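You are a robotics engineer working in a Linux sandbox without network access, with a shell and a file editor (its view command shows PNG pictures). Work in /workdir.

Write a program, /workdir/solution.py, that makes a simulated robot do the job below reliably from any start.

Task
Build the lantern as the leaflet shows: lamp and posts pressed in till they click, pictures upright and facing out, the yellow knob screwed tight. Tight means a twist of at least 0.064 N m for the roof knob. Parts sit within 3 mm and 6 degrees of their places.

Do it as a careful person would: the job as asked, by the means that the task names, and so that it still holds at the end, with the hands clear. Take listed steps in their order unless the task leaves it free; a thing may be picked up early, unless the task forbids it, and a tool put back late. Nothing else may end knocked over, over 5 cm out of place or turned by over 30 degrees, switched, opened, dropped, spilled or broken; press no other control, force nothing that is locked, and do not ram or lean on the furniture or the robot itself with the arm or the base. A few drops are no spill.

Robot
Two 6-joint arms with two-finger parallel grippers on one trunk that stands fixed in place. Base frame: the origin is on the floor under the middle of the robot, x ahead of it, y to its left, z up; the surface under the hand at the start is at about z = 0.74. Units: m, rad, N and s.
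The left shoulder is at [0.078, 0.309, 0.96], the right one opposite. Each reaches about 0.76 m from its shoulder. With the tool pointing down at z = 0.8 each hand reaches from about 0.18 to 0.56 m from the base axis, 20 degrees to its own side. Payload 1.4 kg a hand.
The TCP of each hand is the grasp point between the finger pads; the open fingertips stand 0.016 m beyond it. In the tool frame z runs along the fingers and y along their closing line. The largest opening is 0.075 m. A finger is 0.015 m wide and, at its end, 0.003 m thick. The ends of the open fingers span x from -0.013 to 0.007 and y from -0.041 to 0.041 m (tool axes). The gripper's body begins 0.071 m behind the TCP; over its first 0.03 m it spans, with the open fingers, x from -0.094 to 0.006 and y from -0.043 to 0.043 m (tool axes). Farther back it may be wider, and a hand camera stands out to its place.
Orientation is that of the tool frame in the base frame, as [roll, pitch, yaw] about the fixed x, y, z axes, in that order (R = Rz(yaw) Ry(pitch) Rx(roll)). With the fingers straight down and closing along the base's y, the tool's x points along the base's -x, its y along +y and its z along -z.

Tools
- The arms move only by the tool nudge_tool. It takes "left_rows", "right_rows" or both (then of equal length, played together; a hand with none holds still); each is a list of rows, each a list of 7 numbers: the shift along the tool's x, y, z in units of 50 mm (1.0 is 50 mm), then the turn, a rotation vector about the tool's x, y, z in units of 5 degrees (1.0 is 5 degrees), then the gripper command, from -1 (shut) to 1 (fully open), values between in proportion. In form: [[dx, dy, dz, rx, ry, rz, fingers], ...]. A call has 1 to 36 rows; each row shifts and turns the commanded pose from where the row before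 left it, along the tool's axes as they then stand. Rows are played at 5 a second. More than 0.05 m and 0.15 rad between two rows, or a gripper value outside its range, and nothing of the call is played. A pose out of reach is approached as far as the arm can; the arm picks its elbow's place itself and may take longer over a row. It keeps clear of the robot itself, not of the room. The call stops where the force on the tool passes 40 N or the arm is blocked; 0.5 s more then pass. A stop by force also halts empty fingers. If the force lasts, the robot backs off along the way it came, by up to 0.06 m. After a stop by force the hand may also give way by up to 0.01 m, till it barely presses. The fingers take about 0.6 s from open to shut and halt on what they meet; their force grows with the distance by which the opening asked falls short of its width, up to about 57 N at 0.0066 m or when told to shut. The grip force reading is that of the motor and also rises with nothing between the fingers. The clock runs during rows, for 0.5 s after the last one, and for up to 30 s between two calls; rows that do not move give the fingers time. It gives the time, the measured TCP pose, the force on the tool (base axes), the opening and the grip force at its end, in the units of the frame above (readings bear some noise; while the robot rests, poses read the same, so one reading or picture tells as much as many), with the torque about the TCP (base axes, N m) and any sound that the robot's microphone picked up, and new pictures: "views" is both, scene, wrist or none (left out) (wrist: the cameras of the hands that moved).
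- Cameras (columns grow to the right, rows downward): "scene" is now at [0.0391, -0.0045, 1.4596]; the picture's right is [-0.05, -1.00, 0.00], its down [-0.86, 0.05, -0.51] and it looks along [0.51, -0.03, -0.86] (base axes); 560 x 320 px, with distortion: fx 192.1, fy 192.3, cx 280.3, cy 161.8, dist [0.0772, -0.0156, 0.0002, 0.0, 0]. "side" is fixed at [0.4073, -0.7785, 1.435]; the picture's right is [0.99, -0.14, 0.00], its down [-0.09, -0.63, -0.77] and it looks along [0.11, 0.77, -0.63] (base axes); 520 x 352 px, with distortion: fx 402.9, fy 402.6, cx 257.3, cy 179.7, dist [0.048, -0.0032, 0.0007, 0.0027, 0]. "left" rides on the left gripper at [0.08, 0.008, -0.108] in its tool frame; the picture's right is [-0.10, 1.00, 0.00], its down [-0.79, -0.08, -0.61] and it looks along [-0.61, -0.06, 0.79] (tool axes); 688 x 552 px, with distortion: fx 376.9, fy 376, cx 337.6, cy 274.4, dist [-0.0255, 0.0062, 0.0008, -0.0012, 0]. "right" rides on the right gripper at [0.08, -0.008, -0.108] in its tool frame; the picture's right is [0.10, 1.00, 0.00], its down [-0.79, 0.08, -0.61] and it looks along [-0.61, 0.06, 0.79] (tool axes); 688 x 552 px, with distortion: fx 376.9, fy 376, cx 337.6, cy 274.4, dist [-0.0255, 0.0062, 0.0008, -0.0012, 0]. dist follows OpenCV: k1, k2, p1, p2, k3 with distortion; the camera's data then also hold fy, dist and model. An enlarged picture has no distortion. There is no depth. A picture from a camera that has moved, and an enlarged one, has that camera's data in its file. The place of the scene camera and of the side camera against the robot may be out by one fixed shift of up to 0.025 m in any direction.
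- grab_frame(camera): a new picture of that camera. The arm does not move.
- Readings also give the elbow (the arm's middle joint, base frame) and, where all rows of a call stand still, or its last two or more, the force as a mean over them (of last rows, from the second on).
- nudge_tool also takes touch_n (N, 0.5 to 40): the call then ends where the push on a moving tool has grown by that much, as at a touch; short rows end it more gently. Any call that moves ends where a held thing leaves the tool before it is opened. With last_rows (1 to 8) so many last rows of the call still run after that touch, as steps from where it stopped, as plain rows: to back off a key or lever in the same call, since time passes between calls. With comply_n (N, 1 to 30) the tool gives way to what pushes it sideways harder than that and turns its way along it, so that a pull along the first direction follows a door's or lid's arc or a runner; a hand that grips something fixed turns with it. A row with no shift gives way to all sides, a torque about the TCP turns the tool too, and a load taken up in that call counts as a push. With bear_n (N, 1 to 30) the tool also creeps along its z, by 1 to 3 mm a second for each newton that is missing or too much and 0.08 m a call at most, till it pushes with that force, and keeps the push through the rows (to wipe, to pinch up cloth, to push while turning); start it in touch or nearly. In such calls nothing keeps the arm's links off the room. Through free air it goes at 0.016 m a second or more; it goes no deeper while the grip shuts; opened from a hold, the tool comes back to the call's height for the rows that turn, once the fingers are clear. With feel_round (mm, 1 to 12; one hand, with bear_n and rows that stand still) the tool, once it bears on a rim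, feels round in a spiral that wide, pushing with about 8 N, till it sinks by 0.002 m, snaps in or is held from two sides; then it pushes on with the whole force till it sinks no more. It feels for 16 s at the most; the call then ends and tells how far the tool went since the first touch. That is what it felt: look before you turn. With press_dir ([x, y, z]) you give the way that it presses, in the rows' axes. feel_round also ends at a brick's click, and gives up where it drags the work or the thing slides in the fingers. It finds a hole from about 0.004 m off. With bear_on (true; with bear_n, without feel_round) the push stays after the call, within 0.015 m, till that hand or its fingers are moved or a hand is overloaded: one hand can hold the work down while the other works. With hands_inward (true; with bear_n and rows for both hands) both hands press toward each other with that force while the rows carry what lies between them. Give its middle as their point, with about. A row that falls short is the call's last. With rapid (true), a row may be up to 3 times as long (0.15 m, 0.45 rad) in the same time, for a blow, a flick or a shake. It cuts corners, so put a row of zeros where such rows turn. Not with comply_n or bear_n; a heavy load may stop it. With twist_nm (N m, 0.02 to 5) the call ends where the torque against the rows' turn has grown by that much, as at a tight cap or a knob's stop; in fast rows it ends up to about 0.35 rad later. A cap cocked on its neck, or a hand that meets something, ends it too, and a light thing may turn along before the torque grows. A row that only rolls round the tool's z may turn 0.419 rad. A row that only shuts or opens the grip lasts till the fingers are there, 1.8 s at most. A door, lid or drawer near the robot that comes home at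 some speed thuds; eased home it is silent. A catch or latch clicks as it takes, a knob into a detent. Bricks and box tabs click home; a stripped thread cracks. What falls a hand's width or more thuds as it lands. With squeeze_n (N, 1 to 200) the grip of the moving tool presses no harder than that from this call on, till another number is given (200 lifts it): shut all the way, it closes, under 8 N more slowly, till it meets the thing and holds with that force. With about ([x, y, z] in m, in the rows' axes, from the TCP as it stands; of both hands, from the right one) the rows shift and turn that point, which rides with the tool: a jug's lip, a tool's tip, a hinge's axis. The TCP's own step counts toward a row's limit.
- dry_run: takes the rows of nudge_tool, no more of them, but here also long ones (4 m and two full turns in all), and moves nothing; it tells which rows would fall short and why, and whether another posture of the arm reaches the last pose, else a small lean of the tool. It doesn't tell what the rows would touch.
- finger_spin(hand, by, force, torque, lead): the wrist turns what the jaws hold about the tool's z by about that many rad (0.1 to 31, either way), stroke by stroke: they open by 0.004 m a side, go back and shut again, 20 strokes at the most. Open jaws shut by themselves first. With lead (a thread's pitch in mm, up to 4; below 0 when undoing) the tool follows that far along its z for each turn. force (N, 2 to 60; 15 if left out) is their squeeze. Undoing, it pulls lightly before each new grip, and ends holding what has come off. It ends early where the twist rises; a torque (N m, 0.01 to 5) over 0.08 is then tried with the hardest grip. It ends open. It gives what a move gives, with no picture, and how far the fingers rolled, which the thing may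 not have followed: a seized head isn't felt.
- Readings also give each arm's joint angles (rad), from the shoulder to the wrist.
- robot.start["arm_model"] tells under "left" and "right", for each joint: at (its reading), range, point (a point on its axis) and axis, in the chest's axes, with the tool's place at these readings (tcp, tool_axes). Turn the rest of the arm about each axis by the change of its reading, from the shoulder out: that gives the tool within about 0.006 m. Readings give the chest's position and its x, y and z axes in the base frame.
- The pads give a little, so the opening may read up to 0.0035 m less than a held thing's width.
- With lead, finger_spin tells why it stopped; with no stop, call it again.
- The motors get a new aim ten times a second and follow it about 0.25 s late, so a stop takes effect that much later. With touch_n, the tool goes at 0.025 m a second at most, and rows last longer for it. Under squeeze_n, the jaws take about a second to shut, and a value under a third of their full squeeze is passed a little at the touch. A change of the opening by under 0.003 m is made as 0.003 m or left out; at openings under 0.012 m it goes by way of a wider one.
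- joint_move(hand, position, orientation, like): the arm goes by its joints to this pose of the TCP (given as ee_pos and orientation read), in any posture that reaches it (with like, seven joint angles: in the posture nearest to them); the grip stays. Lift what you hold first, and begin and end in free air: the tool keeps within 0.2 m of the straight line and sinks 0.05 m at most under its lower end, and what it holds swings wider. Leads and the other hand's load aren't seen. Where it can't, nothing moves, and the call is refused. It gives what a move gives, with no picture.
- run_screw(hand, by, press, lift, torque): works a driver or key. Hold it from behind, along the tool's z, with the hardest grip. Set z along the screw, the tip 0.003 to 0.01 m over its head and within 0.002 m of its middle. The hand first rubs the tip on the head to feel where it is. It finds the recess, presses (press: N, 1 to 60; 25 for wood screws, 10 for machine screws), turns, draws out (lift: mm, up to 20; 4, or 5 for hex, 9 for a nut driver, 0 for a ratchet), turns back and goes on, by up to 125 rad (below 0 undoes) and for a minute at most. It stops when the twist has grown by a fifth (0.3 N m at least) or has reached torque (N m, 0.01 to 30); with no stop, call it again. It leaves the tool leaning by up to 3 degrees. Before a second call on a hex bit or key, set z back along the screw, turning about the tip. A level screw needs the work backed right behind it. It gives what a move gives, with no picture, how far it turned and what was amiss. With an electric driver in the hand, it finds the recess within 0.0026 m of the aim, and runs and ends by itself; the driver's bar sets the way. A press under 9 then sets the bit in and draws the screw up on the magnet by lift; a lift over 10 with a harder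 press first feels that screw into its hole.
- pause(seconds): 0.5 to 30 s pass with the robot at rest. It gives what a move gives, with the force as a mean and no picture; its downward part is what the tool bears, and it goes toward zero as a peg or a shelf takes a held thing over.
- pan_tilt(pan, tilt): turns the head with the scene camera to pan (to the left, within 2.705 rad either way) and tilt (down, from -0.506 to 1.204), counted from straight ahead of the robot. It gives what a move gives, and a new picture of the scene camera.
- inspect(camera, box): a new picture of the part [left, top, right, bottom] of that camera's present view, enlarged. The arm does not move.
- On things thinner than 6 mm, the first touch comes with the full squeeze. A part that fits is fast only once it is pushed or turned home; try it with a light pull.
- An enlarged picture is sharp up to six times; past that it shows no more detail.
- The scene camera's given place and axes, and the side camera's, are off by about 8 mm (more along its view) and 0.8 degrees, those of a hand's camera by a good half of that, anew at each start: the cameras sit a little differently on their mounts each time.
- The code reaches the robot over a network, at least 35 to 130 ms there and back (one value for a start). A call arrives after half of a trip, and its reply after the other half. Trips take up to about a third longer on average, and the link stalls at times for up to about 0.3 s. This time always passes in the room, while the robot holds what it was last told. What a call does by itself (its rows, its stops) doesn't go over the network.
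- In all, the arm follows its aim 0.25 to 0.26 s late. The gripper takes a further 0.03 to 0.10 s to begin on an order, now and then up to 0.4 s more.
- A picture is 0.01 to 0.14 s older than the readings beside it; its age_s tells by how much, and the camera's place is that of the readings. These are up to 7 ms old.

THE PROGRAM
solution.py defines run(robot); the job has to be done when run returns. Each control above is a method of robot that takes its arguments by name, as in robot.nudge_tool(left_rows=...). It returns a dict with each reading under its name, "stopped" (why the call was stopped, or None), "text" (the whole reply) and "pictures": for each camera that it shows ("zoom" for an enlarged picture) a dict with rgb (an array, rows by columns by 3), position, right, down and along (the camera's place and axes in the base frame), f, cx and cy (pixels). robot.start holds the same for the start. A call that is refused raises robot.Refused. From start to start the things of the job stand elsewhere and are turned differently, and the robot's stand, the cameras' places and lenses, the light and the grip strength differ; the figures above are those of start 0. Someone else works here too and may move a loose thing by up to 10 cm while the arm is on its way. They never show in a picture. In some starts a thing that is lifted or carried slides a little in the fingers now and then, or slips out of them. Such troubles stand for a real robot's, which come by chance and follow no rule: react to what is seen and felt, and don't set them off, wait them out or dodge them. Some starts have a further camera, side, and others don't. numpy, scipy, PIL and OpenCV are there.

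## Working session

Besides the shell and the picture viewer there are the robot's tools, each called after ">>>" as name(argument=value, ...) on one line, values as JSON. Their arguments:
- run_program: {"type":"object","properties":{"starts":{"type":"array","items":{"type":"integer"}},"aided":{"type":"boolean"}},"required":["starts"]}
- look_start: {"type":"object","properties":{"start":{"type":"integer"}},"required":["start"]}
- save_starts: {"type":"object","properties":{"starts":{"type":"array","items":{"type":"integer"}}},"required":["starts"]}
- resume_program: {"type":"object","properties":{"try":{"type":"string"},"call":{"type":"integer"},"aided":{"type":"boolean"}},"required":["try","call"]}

Start 0 reads:
t: 0.0
left_ee_pos: [0.2822, 0.4301, 0.9923]
left_orientation: [3.138, -0.01, -3.138]
left_contact_force: [0.0, 0.3, -0.3]
left_moment: [0.02, -0.02, 0.02]
left_width: 0.075
left_grip_force: 0.2
left_joint angles: [-0.452, 0.099, 0.0, 1.676, 1.375, 1.578, -0.449]
left_elbow: [0.1021, 0.32, 1.2232]
right_ee_pos: [0.2404, -0.4919, 0.9631]
right_orientation: [3.14, 0.004, 3.14]
right_contact_force: [0.1, -0.4, 0.1]
right_moment: [0.02, 0.03, 0.0]
right_width: 0.075
right_grip_force: 0.0
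right_joint angles: [-0.71, 0.089, 0.0, 1.799, 1.251, 1.567, -0.709]
right_elbow: [0.093, -0.328, 1.223]
chest position: [0.0, 0.0, 0.9598]
chest axes: [[1.0, 0.0, 0.0], [0.0, 1.0, 0.0], [0.0, 0.0, 1.0]]
head pan, tilt: [-0.052, 1.038]
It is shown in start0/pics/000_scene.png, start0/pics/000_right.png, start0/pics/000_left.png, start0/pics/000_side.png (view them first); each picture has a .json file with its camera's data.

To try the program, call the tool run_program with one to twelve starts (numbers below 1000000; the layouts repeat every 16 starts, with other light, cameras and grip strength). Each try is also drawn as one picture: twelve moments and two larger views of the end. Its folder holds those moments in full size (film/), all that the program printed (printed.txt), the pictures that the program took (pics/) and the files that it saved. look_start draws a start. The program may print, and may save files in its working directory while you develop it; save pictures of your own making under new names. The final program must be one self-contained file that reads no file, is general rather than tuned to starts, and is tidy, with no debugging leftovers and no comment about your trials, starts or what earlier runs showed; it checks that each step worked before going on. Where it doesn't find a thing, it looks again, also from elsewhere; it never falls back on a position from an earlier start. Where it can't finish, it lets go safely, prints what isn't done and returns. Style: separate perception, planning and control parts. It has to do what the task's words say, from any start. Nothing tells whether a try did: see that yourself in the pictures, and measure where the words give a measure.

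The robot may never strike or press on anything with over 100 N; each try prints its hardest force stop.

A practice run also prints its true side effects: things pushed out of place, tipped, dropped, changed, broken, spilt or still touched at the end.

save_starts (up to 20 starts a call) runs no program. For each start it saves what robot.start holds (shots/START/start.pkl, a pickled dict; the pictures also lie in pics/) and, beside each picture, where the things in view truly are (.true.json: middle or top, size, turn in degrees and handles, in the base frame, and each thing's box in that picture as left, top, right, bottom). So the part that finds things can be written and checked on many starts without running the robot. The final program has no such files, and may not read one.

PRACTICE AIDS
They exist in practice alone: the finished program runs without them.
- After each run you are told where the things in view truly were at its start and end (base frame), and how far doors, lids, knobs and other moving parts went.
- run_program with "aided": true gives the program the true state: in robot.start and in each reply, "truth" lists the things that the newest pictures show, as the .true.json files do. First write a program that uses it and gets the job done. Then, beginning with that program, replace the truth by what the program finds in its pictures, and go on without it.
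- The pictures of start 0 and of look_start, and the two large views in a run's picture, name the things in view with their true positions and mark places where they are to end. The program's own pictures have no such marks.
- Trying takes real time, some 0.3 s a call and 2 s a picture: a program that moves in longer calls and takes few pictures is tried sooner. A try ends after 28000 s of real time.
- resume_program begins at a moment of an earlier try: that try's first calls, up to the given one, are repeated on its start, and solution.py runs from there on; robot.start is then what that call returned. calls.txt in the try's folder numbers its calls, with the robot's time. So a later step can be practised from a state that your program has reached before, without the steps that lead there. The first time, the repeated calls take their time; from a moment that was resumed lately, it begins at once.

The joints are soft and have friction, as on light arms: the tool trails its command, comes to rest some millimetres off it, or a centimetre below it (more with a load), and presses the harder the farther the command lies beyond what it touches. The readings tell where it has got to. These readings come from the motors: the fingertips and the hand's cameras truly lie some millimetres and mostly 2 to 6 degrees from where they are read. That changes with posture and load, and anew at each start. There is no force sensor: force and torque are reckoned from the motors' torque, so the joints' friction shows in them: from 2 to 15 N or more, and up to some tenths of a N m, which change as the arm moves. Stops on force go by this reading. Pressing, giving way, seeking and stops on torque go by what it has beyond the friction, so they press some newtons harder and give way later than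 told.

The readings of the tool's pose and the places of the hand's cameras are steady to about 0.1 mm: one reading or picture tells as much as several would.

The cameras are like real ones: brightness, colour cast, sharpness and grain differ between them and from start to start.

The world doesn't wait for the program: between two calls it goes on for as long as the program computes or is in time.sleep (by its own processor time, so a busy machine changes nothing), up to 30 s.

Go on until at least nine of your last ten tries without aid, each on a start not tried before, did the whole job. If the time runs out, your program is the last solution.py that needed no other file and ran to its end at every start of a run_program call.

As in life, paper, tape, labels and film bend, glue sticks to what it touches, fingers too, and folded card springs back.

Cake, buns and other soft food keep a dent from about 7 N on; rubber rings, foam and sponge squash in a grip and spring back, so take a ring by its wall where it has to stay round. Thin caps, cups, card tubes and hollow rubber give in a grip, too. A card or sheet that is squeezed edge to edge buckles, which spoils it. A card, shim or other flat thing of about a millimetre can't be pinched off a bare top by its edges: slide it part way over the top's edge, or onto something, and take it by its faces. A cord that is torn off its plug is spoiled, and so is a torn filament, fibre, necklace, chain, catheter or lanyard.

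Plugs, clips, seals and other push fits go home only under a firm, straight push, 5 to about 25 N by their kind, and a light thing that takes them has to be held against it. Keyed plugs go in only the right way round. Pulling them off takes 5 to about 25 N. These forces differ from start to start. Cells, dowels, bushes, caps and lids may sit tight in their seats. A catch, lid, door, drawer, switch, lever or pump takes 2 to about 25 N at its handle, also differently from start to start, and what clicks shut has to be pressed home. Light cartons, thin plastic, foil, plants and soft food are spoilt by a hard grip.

```bash
cd /workdir; ls -laR . | head -50; cat start0/pics/*.json; nproc; free -g; python3 -c "import cv2, scipy, numpy; print(cv2.__version__, scipy.__version__, numpy.__version__)"
```

```text
.:
total 16
drwxr-xr-x  4 agent agent 4096 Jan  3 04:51 .
drwxr-xr-x 22 root  root  4096 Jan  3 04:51 ..
drwxr-xr-x  2 agent agent 4096 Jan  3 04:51 pics
drwxr-xr-x  3 agent agent 4096 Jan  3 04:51 start0

./pics:
total 8
drwxr-xr-x 2 agent agent 4096 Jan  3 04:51 .
drwxr-xr-x 4 agent agent 4096 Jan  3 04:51 ..

./start0:
total 12
drwxr-xr-x 3 agent agent 4096 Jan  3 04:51 .
drwxr-xr-x 4 agent agent 4096 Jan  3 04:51 ..
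drwxr-xr-x 2 agent agent 4096 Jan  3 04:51 pics

./start0/pics:
total 1616
drwxr-xr-x 2 agent agent   4096 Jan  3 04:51 .
drwxr-xr-x 3 agent agent   4096 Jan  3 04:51 ..
-rw-r--r-- 1 agent agent    275 Jan  1  1970 000_left.json
-rw-r--r-- 1 agent agent 533363 Jan  1  1970 000_left.png
-rw-r--r-- 1 agent agent    275 Jan  1  1970 000_right.json
-rw-r--r-- 1 agent agent 497603 Jan  1  1970 000_right.png
-rw-r--r-- 1 agent agent    275 Jan  1  1970 000_scene.json
-rw-r--r-- 1 agent agent 278288 Jan  1  1970 000_scene.png
-rw-r--r-- 1 agent agent    275 Jan  1  1970 000_side.json
-rw-r--r-- 1 agent agent 313660 Jan  1  1970 000_side.png
{"position": [0.2039, 0.4372, 1.1002], "right": [0.096, 0.9954, 0.0024], "down": [0.7933, -0.078, 0.6039], "along": [0.6013, -0.056, -0.7971], "f": 376.9, "cx": 337.6, "cy": 274.4, "fy": 376.0, "dist": [-0.0255, 0.0062, 0.0008, -0.0012, 0], "model": "radial", "age_s": 0.037}{"position": [0.1592, -0.4999, 1.0694], "right": [-0.0945, 0.9955, 0.0023], "down": [0.7852, 0.0731, 0.615], "along": [0.612, 0.0598, -0.7886], "f": 376.9, "cx": 337.6, "cy": 274.4, "fy": 376.0, "dist": [-0.0255, 0.0062, 0.0008, -0.0012, 0], "model": "radial", "age_s": 0.03}{"position": [0.0391, -0.0045, 1.4596], "right": [-0.0525, -0.9986, 0.0], "down": [-0.8604, 0.0453, -0.5076], "along": [0.5069, -0.0267, -0.8616], "f": 192.1, "cx": 280.3, "cy": 161.8, "fy": 192.3, "dist": [0.0772, -0.0156, 0.0002, 0.0, 0], "model": "radial", "age_s": 0.029}{"position": [0.4073, -0.7785, 1.435], "right": [0.9902, -0.1398, 0.0], "down": [-0.0886, -0.6272, -0.7738], "along": [0.1082, 0.7662, -0.6335], "f": 402.9, "cx": 257.3, "cy": 179.7, "fy": 402.6, "dist": [0.048, -0.0032, 0.0007, 0.0027, 0], "model": "radial", "age_s": 0.095}2
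               total        used        free      shared  buff/cache   available
Mem:               3           0           3           0           0           3
Swap:              0           0           0
4.12.0 1.16.1 2.3.5
```

View /workdir/start0/pics/000_scene.png

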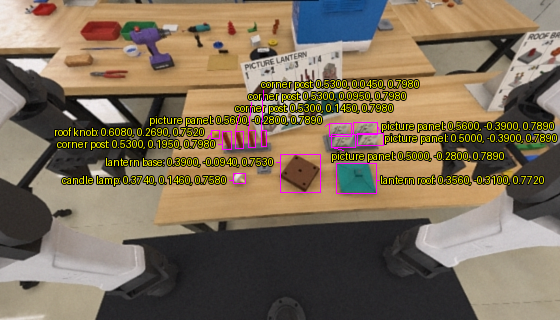

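View /workdir/start0/pics/000_right.png

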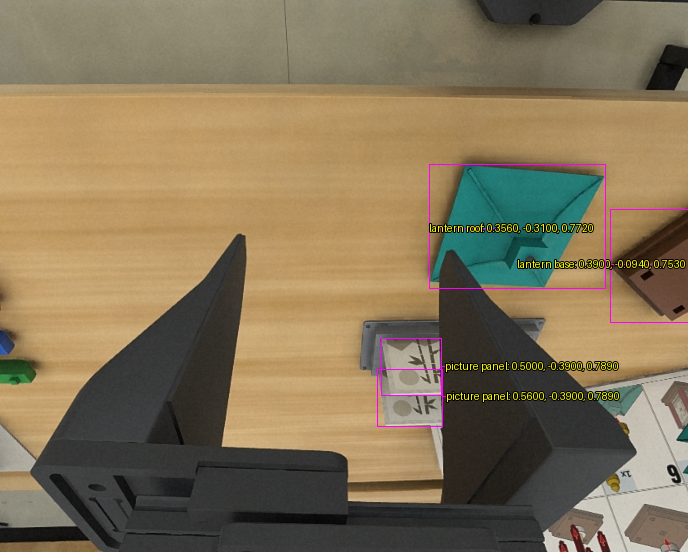

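View /workdir/start0/pics/000_left.png

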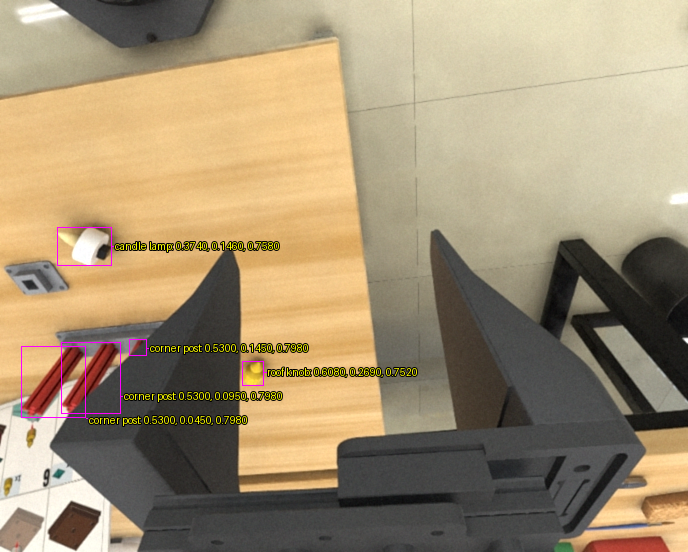

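View /workdir/start0/pics/000_side.png

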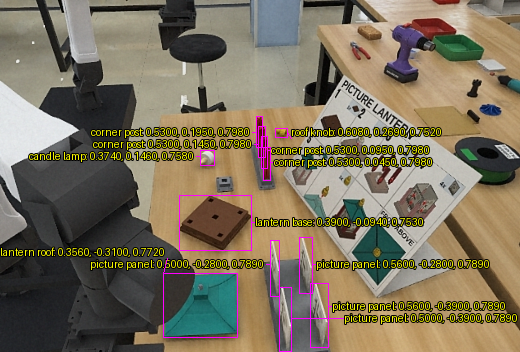

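>>> save_starts(starts=[0,1,2,3,4,5,6,7,8,9,10,11,12,13,14,15])

```text
shots/0: start.pkl, pics/000_scene.true.json, pics/000_right.true.json, pics/000_left.true.json, pics/000_side.true.json
shots/1: start.pkl, pics/000_scene.true.json, pics/000_right.true.json, pics/000_left.true.json, pics/000_side.true.json
shots/2: start.pkl, pics/000_scene.true.json, pics/000_right.true.json, pics/000_left.true.json, pics/000_side.true.json
shots/3: start.pkl, pics/000_scene.true.json, pics/000_right.true.json, pics/000_left.true.json, pics/000_side.true.json
shots/4: start.pkl, pics/000_scene.true.json, pics/000_right.true.json, pics/000_left.true.json, pics/000_side.true.json
shots/5: start.pkl, pics/000_scene.true.json, pics/000_right.true.json, pics/000_left.true.json, pics/000_side.true.json
shots/6: start.pkl, pics/000_scene.true.json, pics/000_right.true.json, pics/000_left.true.json, pics/000_side.true.json
shots/7: start.pkl, pics/000_scene.true.json, pics/000_right.true.json, pics/000_left.true.json, pics/000_side.true.json
shots/8: start.pkl, pics/000_scene.true.json, pics/000_right.true.json, pics/000_left.true.json, pics/000_side.true.json
shots/9: start.pkl, pics/000_scene.true.json, pics/000_right.true.json, pics/000_left.true.json, pics/000_side.true.json
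shots/10: start.pkl, pics/000_scene.true.json, pics/000_right.true.json, pics/000_left.true.json, pics/000_side.true.json
shots/11: start.pkl, pics/000_scene.true.json, pics/000_right.true.json, pics/000_left.true.json, pics/000_side.true.json
shots/12: start.pkl, pics/000_scene.true.json, pics/000_right.true.json, pics/000_left.true.json, pics/000_side.true.json
shots/13: start.pkl, pics/000_scene.true.json, pics/000_right.true.json, pics/000_left.true.json, pics/000_side.true.json
shots/14: start.pkl, pics/000_scene.true.json, pics/000_right.true.json, pics/000_left.true.json, pics/000_side.true.json
shots/15: start.pkl, pics/000_scene.true.json, pics/000_right.true.json, pics/000_left.true.json, pics/000_side.true.json
```

```bash
cd /workdir; ls -R shots | head -40; cat shots/0/pics/*scene.true.json; python3 -c "
import pickle
d=pickle.load(open('shots/0/start.pkl','rb'))
for k,v in d.items():
    if k!='pictures': print(k,':',v)
for k,v in d['pictures'].items(): print(k,{a:b for a,b in v.items() if a!='rgb'})
"
```

```text
shots:
0
1
10
11
12
13
14
15
2
3
4
5
6
7
8
9

shots/0:
pics
start.pkl

shots/0/pics:
000_left.json
000_left.png
000_left.true.json
000_right.json
000_right.png
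000_right.true.json
000_scene.json
000_scene.png
000_scene.true.json
000_side.json
000_side.png
000_side.true.json

shots/1:
pics
start.pkl

{"time_s": 0.0, "things": [{"name": "lantern base", "centre": [0.39, -0.094, 0.753], "size": [0.122, 0.122, 0.026], "yaw": 53.0, "tilt": 0, "foot_top_z": [0.74, 0.766], "box": [280, 154, 320, 192]}, {"name": "picture panel", "centre": [0.5, -0.28, 0.789], "size": [0.075, 0.003, 0.09], "yaw": -90.0, "tilt": 0, "foot_top_z": [0.744, 0.834], "box": [331, 134, 355, 147]}, {"name": "picture panel", "centre": [0.56, -0.28, 0.789], "size": [0.075, 0.003, 0.09], "yaw": -90.0, "tilt": 0, "foot_top_z": [0.744, 0.834], "box": [329, 123, 351, 136]}, {"name": "picture panel", "centre": [0.5, -0.39, 0.789], "size": [0.075, 0.003, 0.09], "yaw": -90.0, "tilt": 0, "foot_top_z": [0.744, 0.834], "box": [357, 133, 383, 145]}, {"name": "picture panel", "centre": [0.56, -0.39, 0.789], "size": [0.075, 0.003, 0.09], "yaw": -90.0, "tilt": 0, "foot_top_z": [0.744, 0.834], "box": [353, 122, 377, 134]}, {"name": "lantern roof", "centre": [0.356, -0.31, 0.772], "size": [0.132, 0.132, 0.065], "yaw": -94.0, "tilt": 0, "foot_top_z": [0.74, 0.805], "box": [336, 163, 376, 193]}, {"name": "corner post", "centre": [0.53, 0.195, 0.798], "size": [0.016, 0.016, 0.104], "yaw": -90.0, "tilt": 0, "foot_top_z": [0.746, 0.85], "box": [222, 131, 231, 149]}, {"name": "corner post", "centre": [0.53, 0.145, 0.798], "size": [0.016, 0.016, 0.104], "yaw": -90.0, "tilt": 0, "foot_top_z": [0.746, 0.85], "box": [235, 131, 243, 148]}, {"name": "corner post", "centre": [0.53, 0.095, 0.798], "size": [0.016, 0.016, 0.104], "yaw": -90.0, "tilt": 0, "foot_top_z": [0.746, 0.85], "box": [248, 130, 255, 147]}, {"name": "corner post", "centre": [0.53, 0.045, 0.798], "size": [0.016, 0.016, 0.104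], "yaw": -90.0, "tilt": 0, "foot_top_z": [0.746, 0.85], "box": [261, 130, 266, 146]}, {"name": "candle lamp", "centre": [0.374, 0.146, 0.758], "size": [0.036, 0.038, 0.051], "yaw": -130.0, "tilt": 90, "foot_top_z": [0.74, 0.776], "box": [233, 173, 245, 183]}, {"name": "roof knob", "centre": [0.608, 0.269, 0.752], "size": [0.025, 0.026, 0.034], "yaw": 148.0, "tilt": 90, "foot_top_z": [0.74, 0.765], "box": [211, 130, 219, 138]}]}stopped : None
text : t: 0.0
left_ee_pos: [0.2822, 0.4301, 0.9923]
left_orientation: [3.138, -0.01, -3.138]
left_contact_force: [0.0, 0.3, -0.3]
left_moment: [0.02, -0.02, 0.02]
left_width: 0.075
left_grip_force: 0.2
left_joint angles: [-0.452, 0.099, 0.0, 1.676, 1.375, 1.578, -0.449]
left_elbow: [0.1021, 0.32, 1.2232]
right_ee_pos: [0.2404, -0.4919, 0.9631]
right_orientation: [3.14, 0.004, 3.14]
right_contact_force: [0.1, -0.4, 0.1]
right_moment: [0.02, 0.03, 0.0]
right_width: 0.075
right_grip_force: 0.0
right_joint angles: [-0.71, 0.089, 0.0, 1.799, 1.251, 1.567, -0.709]
right_elbow: [0.093, -0.328, 1.223]
chest position: [0.0, 0.0, 0.9598]
chest axes: [[1.0, 0.0, 0.0], [0.0, 1.0, 0.0], [0.0, 0.0, 1.0]]
head pan, tilt: [-0.052, 1.038]
t : 0.0
left_ee_pos : [0.2822, 0.4301, 0.9923]
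left_orientation : [3.138, -0.01, -3.138]
left_contact_force : [0.0, 0.3, -0.3]
left_moment : [0.02, -0.02, 0.02]
left_width : 0.075
left_grip_force : 0.2
left_joint angles : [-0.452, 0.099, 0.0, 1.676, 1.375, 1.578, -0.449]
left_elbow : [0.1021, 0.32, 1.2232]
right_ee_pos : [0.2404, -0.4919, 0.9631]
right_orientation : [3.14, 0.004, 3.14]
right_contact_force : [0.1, -0.4, 0.1]
right_moment : [0.02, 0.03, 0.0]
right_width : 0.075
right_grip_force : 0.0
right_joint angles : [-0.71, 0.089, 0.0, 1.799, 1.251, 1.567, -0.709]
right_elbow : [0.093, -0.328, 1.223]
chest position : [0.0, 0.0, 0.9598]
chest axes : [[1.0, 0.0, 0.0], [0.0, 1.0, 0.0], [0.0, 0.0, 1.0]]
head pan, tilt : [-0.052, 1.038]
arm_model : {'left': {'at': [-0.45134, 0.09913, 0.0, 1.67482, 1.37532, 1.57813, -0.44855], 'range': [[-2.58309, 3.01942], [-1.53589, 2.05949], [0.0, 0.0], [0.03491, 3.05433], [-1.53589, 1.53589], [0.03491, 3.10669], [-2.05949, 2.05949]], 'point': [[0.06, 0.3, -0.0409], [0.078, 0.3087, 0.0], [0.078, 0.3087, 0.0], [0.1015, 0.3201, 0.2627], [0.3283, 0.43, 0.272], [0.3634, 0.447, 0.1977], [0.3275, 0.4299, 0.1627]], 'axis': [[0.0, 0.0, -1.0], [-0.4362, 0.8999, 0.0], [0.0, 0.0, 0.0], [-0.4362, 0.8999, 0.0], [-0.4362, 0.8999, 0.0], [0.8998, 0.4362, -0.0077], [0.0101, -0.0033, 0.9999]], 'slides': [False, False, False, False, False, False, False], 'tcp': [0.2821, 0.4302, 0.0322], 'tool_axes': [[-0.9999, -0.0027, 0.0101], [-0.0027, 1.0, 0.0033], [-0.0101, 0.0033, -0.9999]]}, 'right': {'at': [-0.70983, 0.08884, 0.0, 1.79961, 1.2521, 1.56661, -0.70773], 'range': [[-2.58309, 3.01942], [-1.53589, 2.05949], [0.0, 0.0], [0.03491, 3.05433], [-1.53589, 1.53589], [0.03491, 3.10669], [-2.05949, 2.05949]], 'point': [[0.06, -0.3, -0.0409], [0.0752, -0.313, 0.0], [0.0752, -0.313, 0.0], [0.093, -0.3283, 0.263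], [0.2837, -0.4922, 0.2434], [0.3137, -0.518, 0.1695], [0.2839, -0.4922, 0.1341]], 'axis': [[0.0, 0.0, 1.0], [0.6518, 0.7584, 0.0], [0.0, 0.0, 0.0], [0.6518, 0.7584, 0.0], [0.6518, 0.7584, 0.0], [-0.7584, 0.6518, -0.001], [0.0034, 0.0025, -1.0]], 'slides': [False, False, False, False, False, False, False], 'tcp': [0.2403, -0.4918, 0.003], 'tool_axes': [[-1.0, 0.0021, -0.0034], [0.0021, 1.0, 0.0025], [0.0034, 0.0025, -1.0]]}}
scene {'position': array([ 0.0391, -0.0045,  1.4596]), 'right': array([-0.0525, -0.9986,  0.    ]), 'down': array([-0.8604,  0.0453, -0.5076]), 'along': array([ 0.5069, -0.0267, -0.8616]), 'f': 192.1, 'cx': 280.3, 'cy': 161.8, 'fy': 192.3, 'dist': array([ 0.0772, -0.0156,  0.0002,  0.    ,  0.    ]), 'model': 'radial', 'age_s': 0.029}
right {'position': array([ 0.1592, -0.4999,  1.0694]), 'right': array([-0.0945,  0.9955,  0.0023]), 'down': array([0.7852, 0.0731, 0.615 ]), 'along': array([ 0.612 ,  0.0598, -0.7886]), 'f': 376.9, 'cx': 337.6, 'cy': 274.4, 'fy': 376.0, 'dist': array([-0.0255,  0.0062,  0.0008, -0.0012,  0.    ]), 'model': 'radial', 'age_s': 0.03}
left {'position': array([0.2039, 0.4372, 1.1002]), 'right': array([0.096 , 0.9954, 0.0024]), 'down': array([ 0.7933, -0.078 ,  0.6039]), 'along': array([ 0.6013, -0.056 , -0.7971]), 'f': 376.9, 'cx': 337.6, 'cy': 274.4, 'fy': 376.0, 'dist': array([-0.0255,  0.0062,  0.0008, -0.0012,  0.    ]), 'model': 'radial', 'age_s': 0.037}
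side {'position': array([ 0.4073, -0.7785,  1.435 ]), 'right': array([ 0.9902, -0.1398,  0.    ]), 'down': array([-0.0886, -0.6272, -0.7738]), 'along': array([ 0.1082,  0.7662, -0.6335]), 'f': 402.9, 'cx': 257.3, 'cy': 179.7, 'fy': 402.6, 'dist': array([ 0.048 , -0.0032,  0.0007,  0.0027,  0.    ]), 'model': 'radial', 'age_s': 0.095}
```

```bash
cd /workdir; python3 -c "
import json,pickle,glob
for s in range(16):
    d=pickle.load(open(f'shots/{s}/start.pkl','rb'))
    print('---',s,list(d['pictures']),d['left_ee_pos'],d['right_ee_pos'],d['chest position'],d['head pan, tilt'])
    seen={}
    for f in glob.glob(f'shots/{s}/pics/*.true.json'):
        for t in json.load(open(f))['things']:
            seen[(t['name'],tuple(t['centre']))]=t
    for k in sorted(seen):
        t=seen[k]; print('  ',t['name'],t['centre'],t['size'],t['yaw'],t['tilt'],t['foot_top_z'], {a:b for a,b in t.items() if a not in ('name','centre','size','yaw','tilt','foot_top_z','box')})
" | cut -c1-150 | head -120
python3 -c "
from PIL import Image
W=Image.new('RGB',(4*480,4*300))
for s in range(16):
    im=Image.open(f'/workdir/shots/{s}/pics/000_scene.png').crop((140,40,420,215)).resize((480,300),Image.LANCZOS)
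    W.paste(im,((s%4)*480,(s//4)*300))
W.save('/workdir/pics/all_scene.png')
"
```

```text
--- 0 ['scene', 'right', 'left', 'side'] [0.2822, 0.4301, 0.9923] [0.2404, -0.4919, 0.9631] [0.0, 0.0, 0.9598] [-0.052, 1.038]
   candle lamp [0.374, 0.146, 0.758] [0.036, 0.038, 0.051] -130.0 90 [0.74, 0.776] {}
   corner post [0.53, 0.045, 0.798] [0.016, 0.016, 0.104] -90.0 0 [0.746, 0.85] {}
   corner post [0.53, 0.095, 0.798] [0.016, 0.016, 0.104] -90.0 0 [0.746, 0.85] {}
   corner post [0.53, 0.145, 0.798] [0.016, 0.016, 0.104] -90.0 0 [0.746, 0.85] {}
   corner post [0.53, 0.195, 0.798] [0.016, 0.016, 0.104] -90.0 0 [0.746, 0.85] {}
   lantern base [0.39, -0.094, 0.753] [0.122, 0.122, 0.026] 53.0 0 [0.74, 0.766] {}
   lantern roof [0.356, -0.31, 0.772] [0.132, 0.132, 0.065] -94.0 0 [0.74, 0.805] {}
   picture panel [0.5, -0.39, 0.789] [0.075, 0.003, 0.09] -90.0 0 [0.744, 0.834] {}
   picture panel [0.5, -0.28, 0.789] [0.075, 0.003, 0.09] -90.0 0 [0.744, 0.834] {}
   picture panel [0.56, -0.39, 0.789] [0.075, 0.003, 0.09] -90.0 0 [0.744, 0.834] {}
   picture panel [0.56, -0.28, 0.789] [0.075, 0.003, 0.09] -90.0 0 [0.744, 0.834] {}
   roof knob [0.608, 0.269, 0.752] [0.025, 0.026, 0.034] 148.0 90 [0.74, 0.765] {}
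--- 1 ['scene', 'right', 'left', 'side'] [0.2492, 0.4769, 0.9627] [0.322, -0.0978, 0.9648] [0.0002, 0.0, 0.96] [0.061, 1.11]
   candle lamp [0.416, 0.344, 0.758] [0.036, 0.038, 0.051] -90.0 90 [0.74, 0.776] {}
   corner post [0.48, 0.145, 0.798] [0.016, 0.016, 0.104] -90.0 0 [0.746, 0.85] {}
   corner post [0.48, 0.195, 0.798] [0.016, 0.016, 0.104] -90.0 0 [0.746, 0.85] {}
   corner post [0.48, 0.245, 0.798] [0.016, 0.016, 0.104] -90.0 0 [0.746, 0.85] {}
   corner post [0.48, 0.295, 0.798] [0.016, 0.016, 0.104] -90.0 0 [0.746, 0.85] {}
   lantern base [0.391, 0.0, 0.753] [0.122, 0.122, 0.026] 72.0 0 [0.74, 0.766] {}
   lantern roof [0.321, -0.195, 0.772] [0.132, 0.132, 0.065] 72.0 0 [0.74, 0.805] {}
   leaflet [0.695, -0.129, 0.873] [0.42, 0.193, 0.265] -76.0 0 [0.74, 1.005] {}
   picture panel [0.45, -0.29, 0.789] [0.075, 0.003, 0.09] -90.0 0 [0.744, 0.834] {}
   picture panel [0.45, -0.18, 0.789] [0.075, 0.003, 0.09] -90.0 0 [0.744, 0.834] {}
   picture panel [0.51, -0.29, 0.789] [0.075, 0.003, 0.09] -90.0 0 [0.744, 0.834] {}
   picture panel [0.51, -0.18, 0.789] [0.075, 0.003, 0.09] -90.0 0 [0.744, 0.834] {}
   roof knob [0.547, 0.167, 0.752] [0.025, 0.026, 0.034] 44.0 90 [0.74, 0.765] {}
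--- 2 ['scene', 'right', 'left', 'side'] [0.2571, 0.4723, 0.9635] [0.3151, -0.1071, 0.9647] [0.0, 0.0, 0.9601] [-0.243, 1.093]
   candle lamp [0.487, 0.035, 0.758] [0.036, 0.038, 0.051] 89.0 90 [0.74, 0.776] {}
   corner post [0.48, 0.145, 0.798] [0.016, 0.016, 0.104] -90.0 0 [0.746, 0.85] {}
   corner post [0.48, 0.195, 0.798] [0.016, 0.016, 0.104] -90.0 0 [0.746, 0.85] {}
   corner post [0.48, 0.245, 0.798] [0.016, 0.016, 0.104] -90.0 0 [0.746, 0.85] {}
   corner post [0.48, 0.295, 0.798] [0.016, 0.016, 0.104] -90.0 0 [0.746, 0.85] {}
   lantern base [0.345, -0.028, 0.753] [0.122, 0.122, 0.026] -36.0 0 [0.74, 0.766] {}
   lantern roof [0.337, -0.291, 0.772] [0.132, 0.132, 0.065] -97.0 0 [0.74, 0.805] {}
   leaflet [0.708, -0.124, 0.873] [0.42, 0.193, 0.265] -76.0 0 [0.74, 1.005] {}
   picture panel [0.45, -0.29, 0.789] [0.075, 0.003, 0.09] -90.0 0 [0.744, 0.834] {}
   picture panel [0.45, -0.18, 0.789] [0.075, 0.003, 0.09] -90.0 0 [0.744, 0.834] {}
   picture panel [0.51, -0.29, 0.789] [0.075, 0.003, 0.09] -90.0 0 [0.744, 0.834] {}
   picture panel [0.51, -0.18, 0.789] [0.075, 0.003, 0.09] -90.0 0 [0.744, 0.834] {}
   roof knob [0.587, 0.259, 0.752] [0.025, 0.026, 0.034] 145.0 90 [0.74, 0.765] {}
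--- 3 ['scene', 'right', 'left', 'side'] [0.3257, 0.2266, 0.9643] [0.284, -0.4295, 0.9621] [-0.0, 0.0001, 0.96] [-0.244, 1.042]
   candle lamp [0.498, -0.096, 0.758] [0.036, 0.038, 0.051] -29.0 90 [0.74, 0.776] {}
   corner post [0.48, 0.045, 0.798] [0.016, 0.016, 0.104] -90.0 0 [0.746, 0.85] {}
   corner post [0.48, 0.095, 0.798] [0.016, 0.016, 0.104] -90.0 0 [0.746, 0.85] {}
   corner post [0.48, 0.145, 0.798] [0.016, 0.016, 0.104] -90.0 0 [0.746, 0.85] {}
   corner post [0.48, 0.195, 0.798] [0.016, 0.016, 0.104] -90.0 0 [0.746, 0.85] {}
   lantern base [0.367, 0.247, 0.753] [0.122, 0.122, 0.026] -93.0 0 [0.74, 0.766] {}
   lantern roof [0.32, -0.219, 0.772] [0.132, 0.132, 0.065] -103.0 0 [0.74, 0.805] {}
   picture panel [0.45, -0.39, 0.789] [0.075, 0.003, 0.09] -90.0 0 [0.744, 0.834] {}
   picture panel [0.45, -0.28, 0.789] [0.075, 0.003, 0.09] -90.0 0 [0.744, 0.834] {}
   picture panel [0.51, -0.39, 0.789] [0.075, 0.003, 0.09] -90.0 0 [0.744, 0.834] {}
   picture panel [0.51, -0.28, 0.789] [0.075, 0.003, 0.09] -90.0 0 [0.744, 0.834] {}
   roof knob [0.573, 0.2, 0.752] [0.025, 0.026, 0.034] 122.0 90 [0.74, 0.765] {}
--- 4 ['scene', 'right', 'left', 'side'] [0.323, 0.0898, 0.965] [0.3049, -0.1346, 0.965] [0.0001, 0.0001, 0.96] [-0.276, 1.052]
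   candle lamp [0.374, 0.312, 0.758] [0.036, 0.038, 0.051] 142.0 90 [0.74, 0.776] {}
   corner post [0.48, 0.095, 0.798] [0.016, 0.016, 0.104] -90.0 0 [0.746, 0.85] {}
   corner post [0.48, 0.145, 0.798] [0.016, 0.016, 0.104] -90.0 0 [0.746, 0.85] {}
   corner post [0.48, 0.195, 0.798] [0.016, 0.016, 0.104] -90.0 0 [0.746, 0.85] {}
   corner post [0.48, 0.245, 0.798] [0.016, 0.016, 0.104] -90.0 0 [0.746, 0.85] {}
   lantern base [0.463, -0.048, 0.753] [0.122, 0.122, 0.026] -108.0 0 [0.74, 0.766] {}
   lantern roof [0.297, -0.314, 0.772] [0.132, 0.132, 0.065] -150.0 0 [0.74, 0.805] {}
   leaflet [0.698, 0.043, 0.873] [0.42, 0.193, 0.265] -79.0 0 [0.74, 1.005] {}
   picture panel [0.45, -0.34, 0.789] [0.075, 0.003, 0.09] -90.0 0 [0.744, 0.834] {}
   picture panel [0.45, -0.23, 0.789] [0.075, 0.003, 0.09] -90.0 0 [0.744, 0.834] {}
   picture panel [0.51, -0.34, 0.789] [0.075, 0.003, 0.09] -90.0 0 [0.744, 0.834] {}
   picture panel [0.51, -0.23, 0.789] [0.075, 0.003, 0.09] -90.0 0 [0.744, 0.834] {}
   roof knob [0.282, -0.07, 0.752] [0.025, 0.026, 0.034] -121.0 90 [0.74, 0.765] {}
--- 5 ['scene', 'right', 'left', 'side'] [0.2591, 0.4788, 0.9668] [0.2555, -0.0932, 1.0157] [-0.0001, -0.0001, 0.9602] [-0.105, 1.016]
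   candle lamp [0.318, 0.328, 0.758] [0.036, 0.038, 0.051] 127.0 90 [0.74, 0.776] {}
   corner post [0.48, 0.145, 0.798] [0.016, 0.016, 0.104] -90.0 0 [0.746, 0.85] {}
   corner post [0.48, 0.195, 0.798] [0.016, 0.016, 0.104] -90.0 0 [0.746, 0.85] {}
   corner post [0.48, 0.245, 0.798] [0.016, 0.016, 0.104] -90.0 0 [0.746, 0.85] {}
   corner post [0.48, 0.295, 0.798] [0.016, 0.016, 0.104] -90.0 0 [0.746, 0.85] {}
   lantern base [0.447, -0.018, 0.753] [0.122, 0.122, 0.026] -25.0 0 [0.74, 0.766] {}
   lantern roof [0.317, -0.261, 0.772] [0.132, 0.132, 0.065] 121.0 0 [0.74, 0.805] {}
   picture panel [0.45, -0.29, 0.789] [0.075, 0.003, 0.09] -90.0 0 [0.744, 0.834] {}
   picture panel [0.45, -0.18, 0.789] [0.075, 0.003, 0.09] -90.0 0 [0.744, 0.834] {}
   picture panel [0.51, -0.29, 0.789] [0.075, 0.003, 0.09] -90.0 0 [0.744, 0.834] {}
   picture panel [0.51, -0.18, 0.789] [0.075, 0.003, 0.09] -90.0 0 [0.744, 0.834] {}
   roof knob [0.553, 0.22, 0.752] [0.025, 0.026, 0.034] 58.0 90 [0.74, 0.765] {}
--- 6 ['scene', 'right', 'left', 'side'] [0.3095, 0.1207, 0.9648] [0.2557, -0.4704, 1.0172] [-0.0002, 0.0, 0.9599] [-0.136, 1.054]
   candle lamp [0.353, 0.312, 0.758] [0.036, 0.038, 0.051] -111.0 90 [0.74, 0.776] {}
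   corner post [0.53, 0.095, 0.798] [0.016, 0.016, 0.104] -90.0 0 [0.746, 0.85] {}
   corner post [0.53, 0.145, 0.798] [0.016, 0.016, 0.104] -90.0 0 [0.746, 0.85] {}
   corner post [0.53, 0.195, 0.798] [0.016, 0.016, 0.104] -90.0 0 [0.746, 0.85] {}
   corner post [0.53, 0.245, 0.798] [0.016, 0.016, 0.104] -90.0 0 [0.746, 0.85] {}
   lantern base [0.489, -0.047, 0.753] [0.122, 0.122, 0.026] -81.0 0 [0.74, 0.766] {}
   lantern roof [0.361, -0.308, 0.772] [0.132, 0.132, 0.065] 60.0 0 [0.74, 0.805] {}
   picture panel [0.5, -0.34, 0.789] [0.075, 0.003, 0.09] -90.0 0 [0.744, 0.834] {}
   picture panel [0.5, -0.23, 0.789] [0.075, 0.003, 0.09] -90.0 0 [0.744, 0.834] {}
   picture panel [0.56, -0.34, 0.789] [0.075, 0.003, 0.09] -90.0 0 [0.744, 0.834] {}
   picture panel [0.56, -0.23, 0.789] [0.075, 0.003, 0.09] -90.0 0 [0.744, 0.834] {}
   roof knob [0.331, -0.109, 0.752] [0.025, 0.026, 0.034] -93.0 90 [0.74, 0.765] {}
--- 7 ['scene', 'right', 'left', 'side'] [0.3053, 0.1338, 0.9652] [0.307, -0.1306, 0.9647] [0.0001, 0.0001, 0.9601] [0.007, 1.094]
   candle lamp [0.489, 0.383, 0.758] [0.036, 0.038, 0.051] -135.0 90 [0.74, 0.776] {}
   corner post [0.48, 0.145, 0.798] [0.016, 0.016, 0.104] -90.0 0 [0.746, 0.85] {}
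   corner post [0.48, 0.195, 0.798] [0.016, 0.016, 0.104] -90.0 0 [0.746, 0.85] {}
   corner post [0.48, 0.245, 0.798] [0.016, 0.016, 0.104] -90.0 0 [0.746, 0.85] {}
   corner post [0.48, 0.295, 0.798] [0.016, 0.016, 0.104] -90.0 0 [0.746, 0.85] {}
   lantern base [0.422, -0.003, 0.753] [0.122, 0.122, 0.026] -107.0 0 [0.74, 0.766] {}
   lantern roof [0.339, -0.241, 0.772] [0.132, 0.132, 0.065] 157.0 0 [0.74, 0.805] {}
   picture panel [0.45, -0.29, 0.789] [0.075, 0.003, 0.09] -90.0 0 [0.744, 0.834] {}
   picture panel [0.45, -0.18, 0.789] [0.075, 0.003, 0.09] -90.0 0 [0.744, 0.834] {}
   picture panel [0.51, -0.29, 0.789] [0.075, 0.003, 0.09] -90.0 0 [0.744, 0.834] {}
   picture panel [0.51, -0.18, 0.789] [0.075, 0.003, 0.09] -90.0 0 [0.744, 0.834] {}
   roof knob [0.536, 0.079, 0.752] [0.025, 0.026, 0.034] 80.0 90 [0.74, 0.765] {}
--- 8 ['scene', 'right', 'left', 'side'] [0.3046, 0.1363, 0.9649] [0.269, -0.4516, 0.9625] [-0.0001, -0.0, 0.9601] [-0.201, 1.082]
   candle lamp [0.48, 0.034, 0.758] [0.036, 0.038, 0.051] -94.0 90 [0.74, 0.776] {}
   cap block [0.37, -0.78, 0.755] [0.056, 0.056, 0.03] -90.0 0 [0.74, 0.77] {}
   corner post [0.48, 0.145, 0.798] [0.016, 0.016, 0.104] -90.0 0 [0.746, 0.85] {}
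   corner post [0.48, 0.195, 0.798] [0.016, 0.016, 0.104] -90.0 0 [0.746, 0.85] {}
   corner post [0.48, 0.245, 0.798] [0.016, 0.016, 0.104] -90.0 0 [0.746, 0.85] {}
   corner post [0.48, 0.295, 0.798] [0.016, 0.016, 0.104] -90.0 0 [0.746, 0.85] {}
   lantern base [0.329, -0.02, 0.753] [0.122, 0.122, 0.026] 112.0 0 [0.74, 0.766] {}
   lantern roof [0.301, -0.24, 0.772] [0.132, 0.132, 0.065] -48.0 0 [0.74, 0.805] {}
   leaflet [0.709, 0.004, 0.873] [0.42, 0.193, 0.265] -99.0 0 [0.74, 1.005] {}
   picture panel [0.45, -0.29, 0.789] [0.075, 0.003, 0.09] -90.0 0 [0.744, 0.834] {}
   picture panel [0.45, -0.18, 0.789] [0.075, 0.003, 0.09] -90.0 0 [0.744, 0.834] {}
   picture panel [0.51, -0.29, 0.789] [0.075, 0.003, 0.09] -90.0 0 [0.744, 0.834] {}
```

View /workdir/pics/all_scene.png

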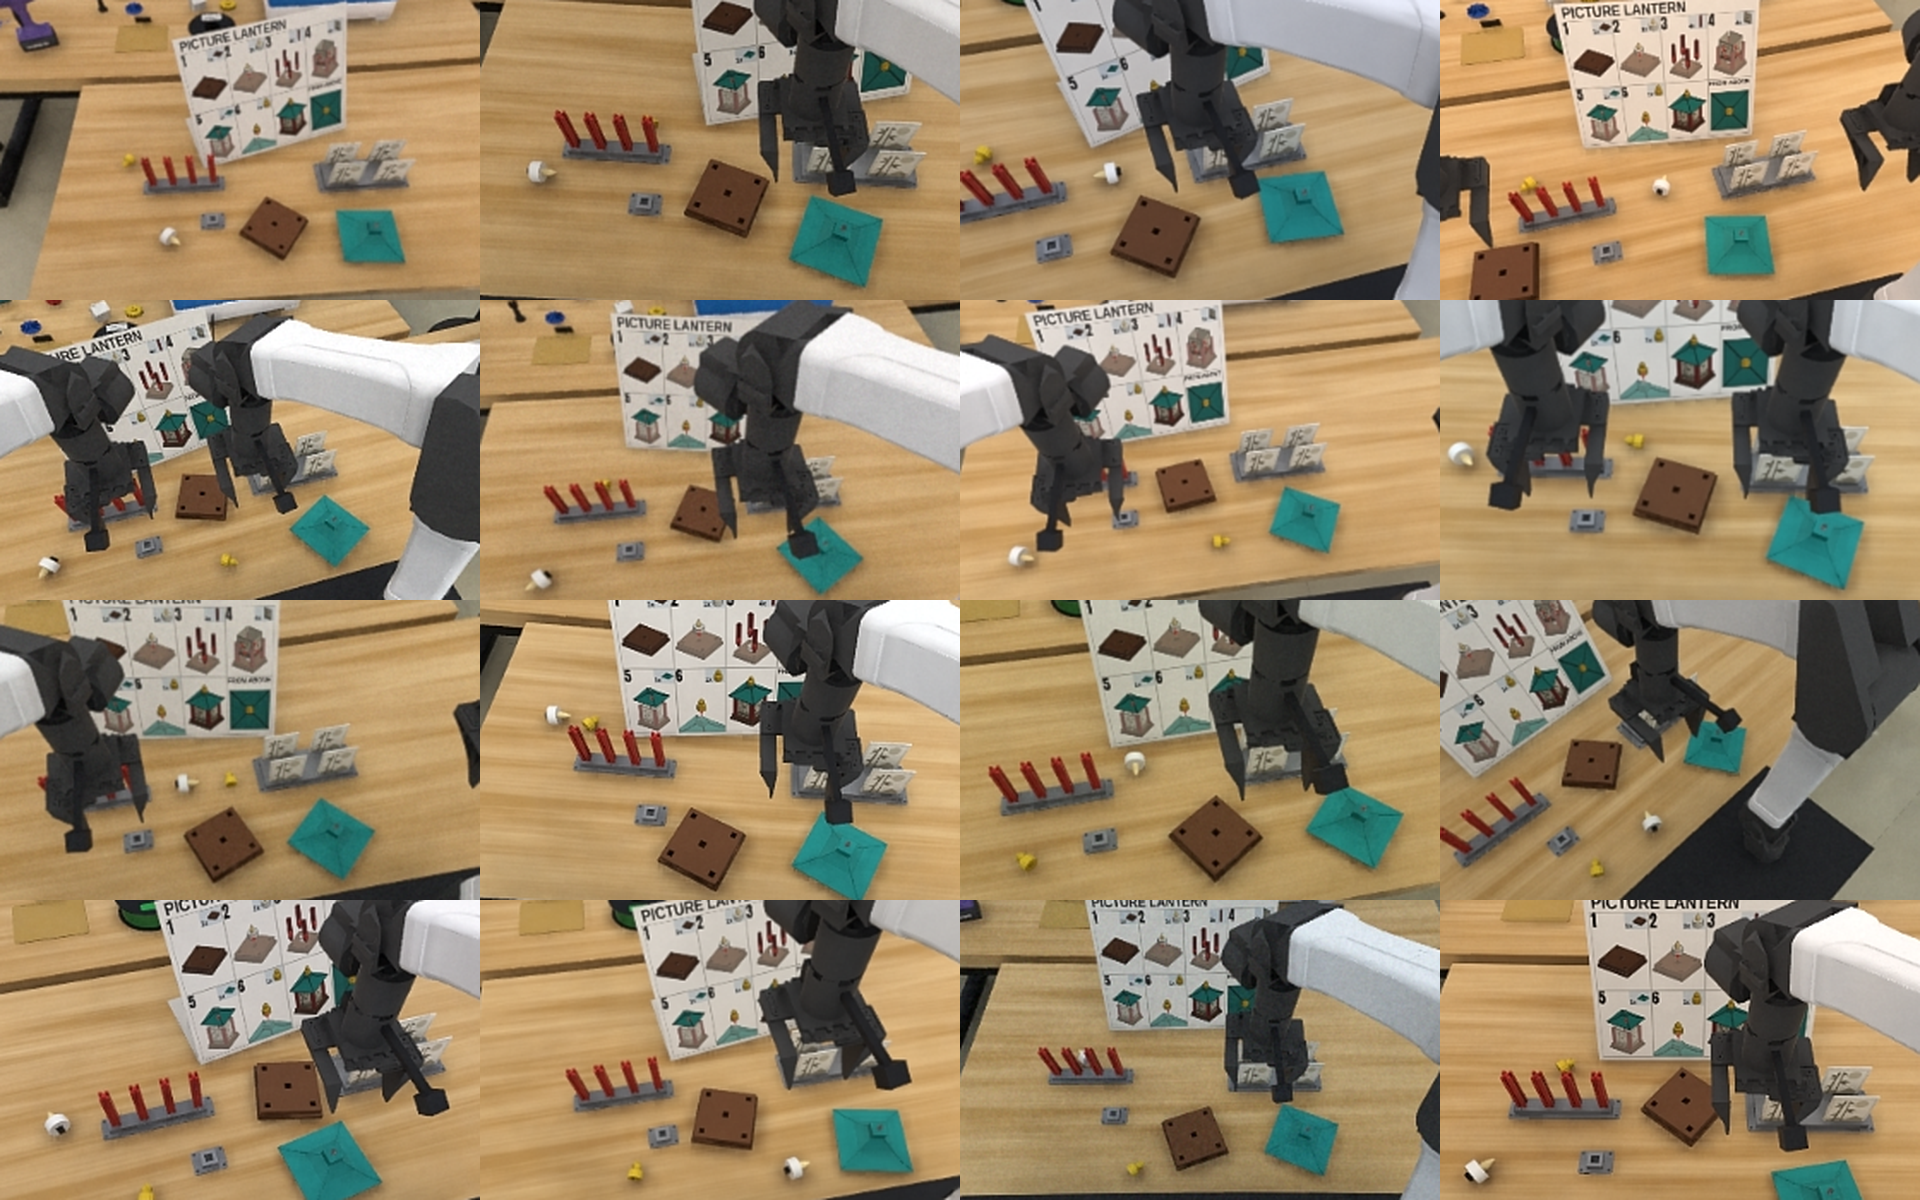

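```bash
cd /workdir; python3 -c "
import json,pickle,glob
for s in range(16):
    d=pickle.load(open(f'shots/{s}/start.pkl','rb'))
    seen={}
    for f in glob.glob(f'shots/{s}/pics/*.true.json'):
        for t in json.load(open(f))['things']:
            seen[(t['name'],tuple(t['centre']))]=t
    out=[]
    done=set()
    for k in sorted(seen):
        t=seen[k]
        if t['name'] in done: continue
        done.add(t['name'])
        out.append('%s(%.3f,%.3f,%d)'%(t['name'].split()[-1],t['centre'][0],t['centre'][1],t['yaw']))
    print(s,' '.join(out))
"
cat > solution.py <<'EOF'
def run(robot):
    print(robot.start.get('truth'))
    print([a for a in dir(robot) if not a.startswith('_')])
    for box in ([215,40,275,90],[270,40,330,90],[215,80,275,130],[270,80,330,130]):
        r = robot.inspect(camera='scene', box=box)
        print({k:v for k,v in r['pictures']['zoom'].items() if k!='rgb'}, r['pictures']['zoom']['rgb'].shape, r['text'])
    print(list(r))
EOF
```

```text
0 lamp(0.374,0.146,-130) post(0.530,0.045,-90) base(0.390,-0.094,53) roof(0.356,-0.310,-94) panel(0.500,-0.390,-90) knob(0.608,0.269,148)
1 lamp(0.416,0.344,-90) post(0.480,0.145,-90) base(0.391,0.000,72) roof(0.321,-0.195,72) leaflet(0.695,-0.129,-76) panel(0.450,-0.290,-90) knob(0.547,0.167,44)
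2 lamp(0.487,0.035,89) post(0.480,0.145,-90) base(0.345,-0.028,-36) roof(0.337,-0.291,-97) leaflet(0.708,-0.124,-76) panel(0.450,-0.290,-90) knob(0.587,0.259,145)
3 lamp(0.498,-0.096,-29) post(0.480,0.045,-90) base(0.367,0.247,-93) roof(0.320,-0.219,-103) panel(0.450,-0.390,-90) knob(0.573,0.200,122)
4 lamp(0.374,0.312,142) post(0.480,0.095,-90) base(0.463,-0.048,-108) roof(0.297,-0.314,-150) leaflet(0.698,0.043,-79) panel(0.450,-0.340,-90) knob(0.282,-0.070,-121)
5 lamp(0.318,0.328,127) post(0.480,0.145,-90) base(0.447,-0.018,-25) roof(0.317,-0.261,121) panel(0.450,-0.290,-90) knob(0.553,0.220,58)
6 lamp(0.353,0.312,-111) post(0.530,0.095,-90) base(0.489,-0.047,-81) roof(0.361,-0.308,60) panel(0.500,-0.340,-90) knob(0.331,-0.109,-93)
7 lamp(0.489,0.383,-135) post(0.480,0.145,-90) base(0.422,-0.003,-107) roof(0.339,-0.241,157) panel(0.450,-0.290,-90) knob(0.536,0.079,80)
8 lamp(0.480,0.034,-94) block(0.370,-0.780,-90) post(0.480,0.145,-90) base(0.329,-0.020,112) roof(0.301,-0.240,-48) leaflet(0.709,0.004,-99) panel(0.450,-0.290,-90) knob(0.478,-0.061,3)
9 lamp(0.583,0.380,-85) post(0.480,0.145,-90) base(0.308,0.044,-23) roof(0.315,-0.209,-117) leaflet(0.671,0.031,-84) panel(0.450,-0.290,-90) knob(0.576,0.308,-37)
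10 lamp(0.566,0.017,177) post(0.530,0.095,-90) base(0.383,-0.105,32) roof(0.362,-0.360,134) panel(0.500,-0.340,-90) knob(0.404,0.229,44)
11 lamp(0.271,-0.210,-17) post(0.480,-0.055,-90) base(0.475,-0.212,42) roof(0.314,-0.460,-147) panel(0.450,-0.490,-90) knob(0.273,-0.064,-30)
12 lamp(0.510,0.199,23) post(0.480,-0.055,-90) base(0.470,-0.229,-103) roof(0.305,-0.249,9) leaflet(0.706,-0.274,-81) panel(0.450,-0.490,-90) knob(0.334,0.065,-14)
13 lamp(0.253,-0.192,-81) post(0.480,0.045,-90) base(0.383,-0.080,161) roof(0.286,-0.352,168) leaflet(0.674,-0.184,-82) panel(0.450,-0.390,-90) knob(0.305,0.107,-14)
14 lamp(0.531,0.287,47) post(0.480,0.195,-90) base(0.311,0.011,-161) roof(0.309,-0.231,-114) leaflet(0.724,0.032,-89) panel(0.450,-0.240,-90) knob(0.242,0.135,-54)
15 lamp(0.350,0.339,-46) post(0.480,0.145,-90) base(0.485,-0.007,141) roof(0.298,-0.231,-79) leaflet(0.693,-0.041,-90) panel(0.450,-0.290,-90) knob(0.576,0.229,-52)
```

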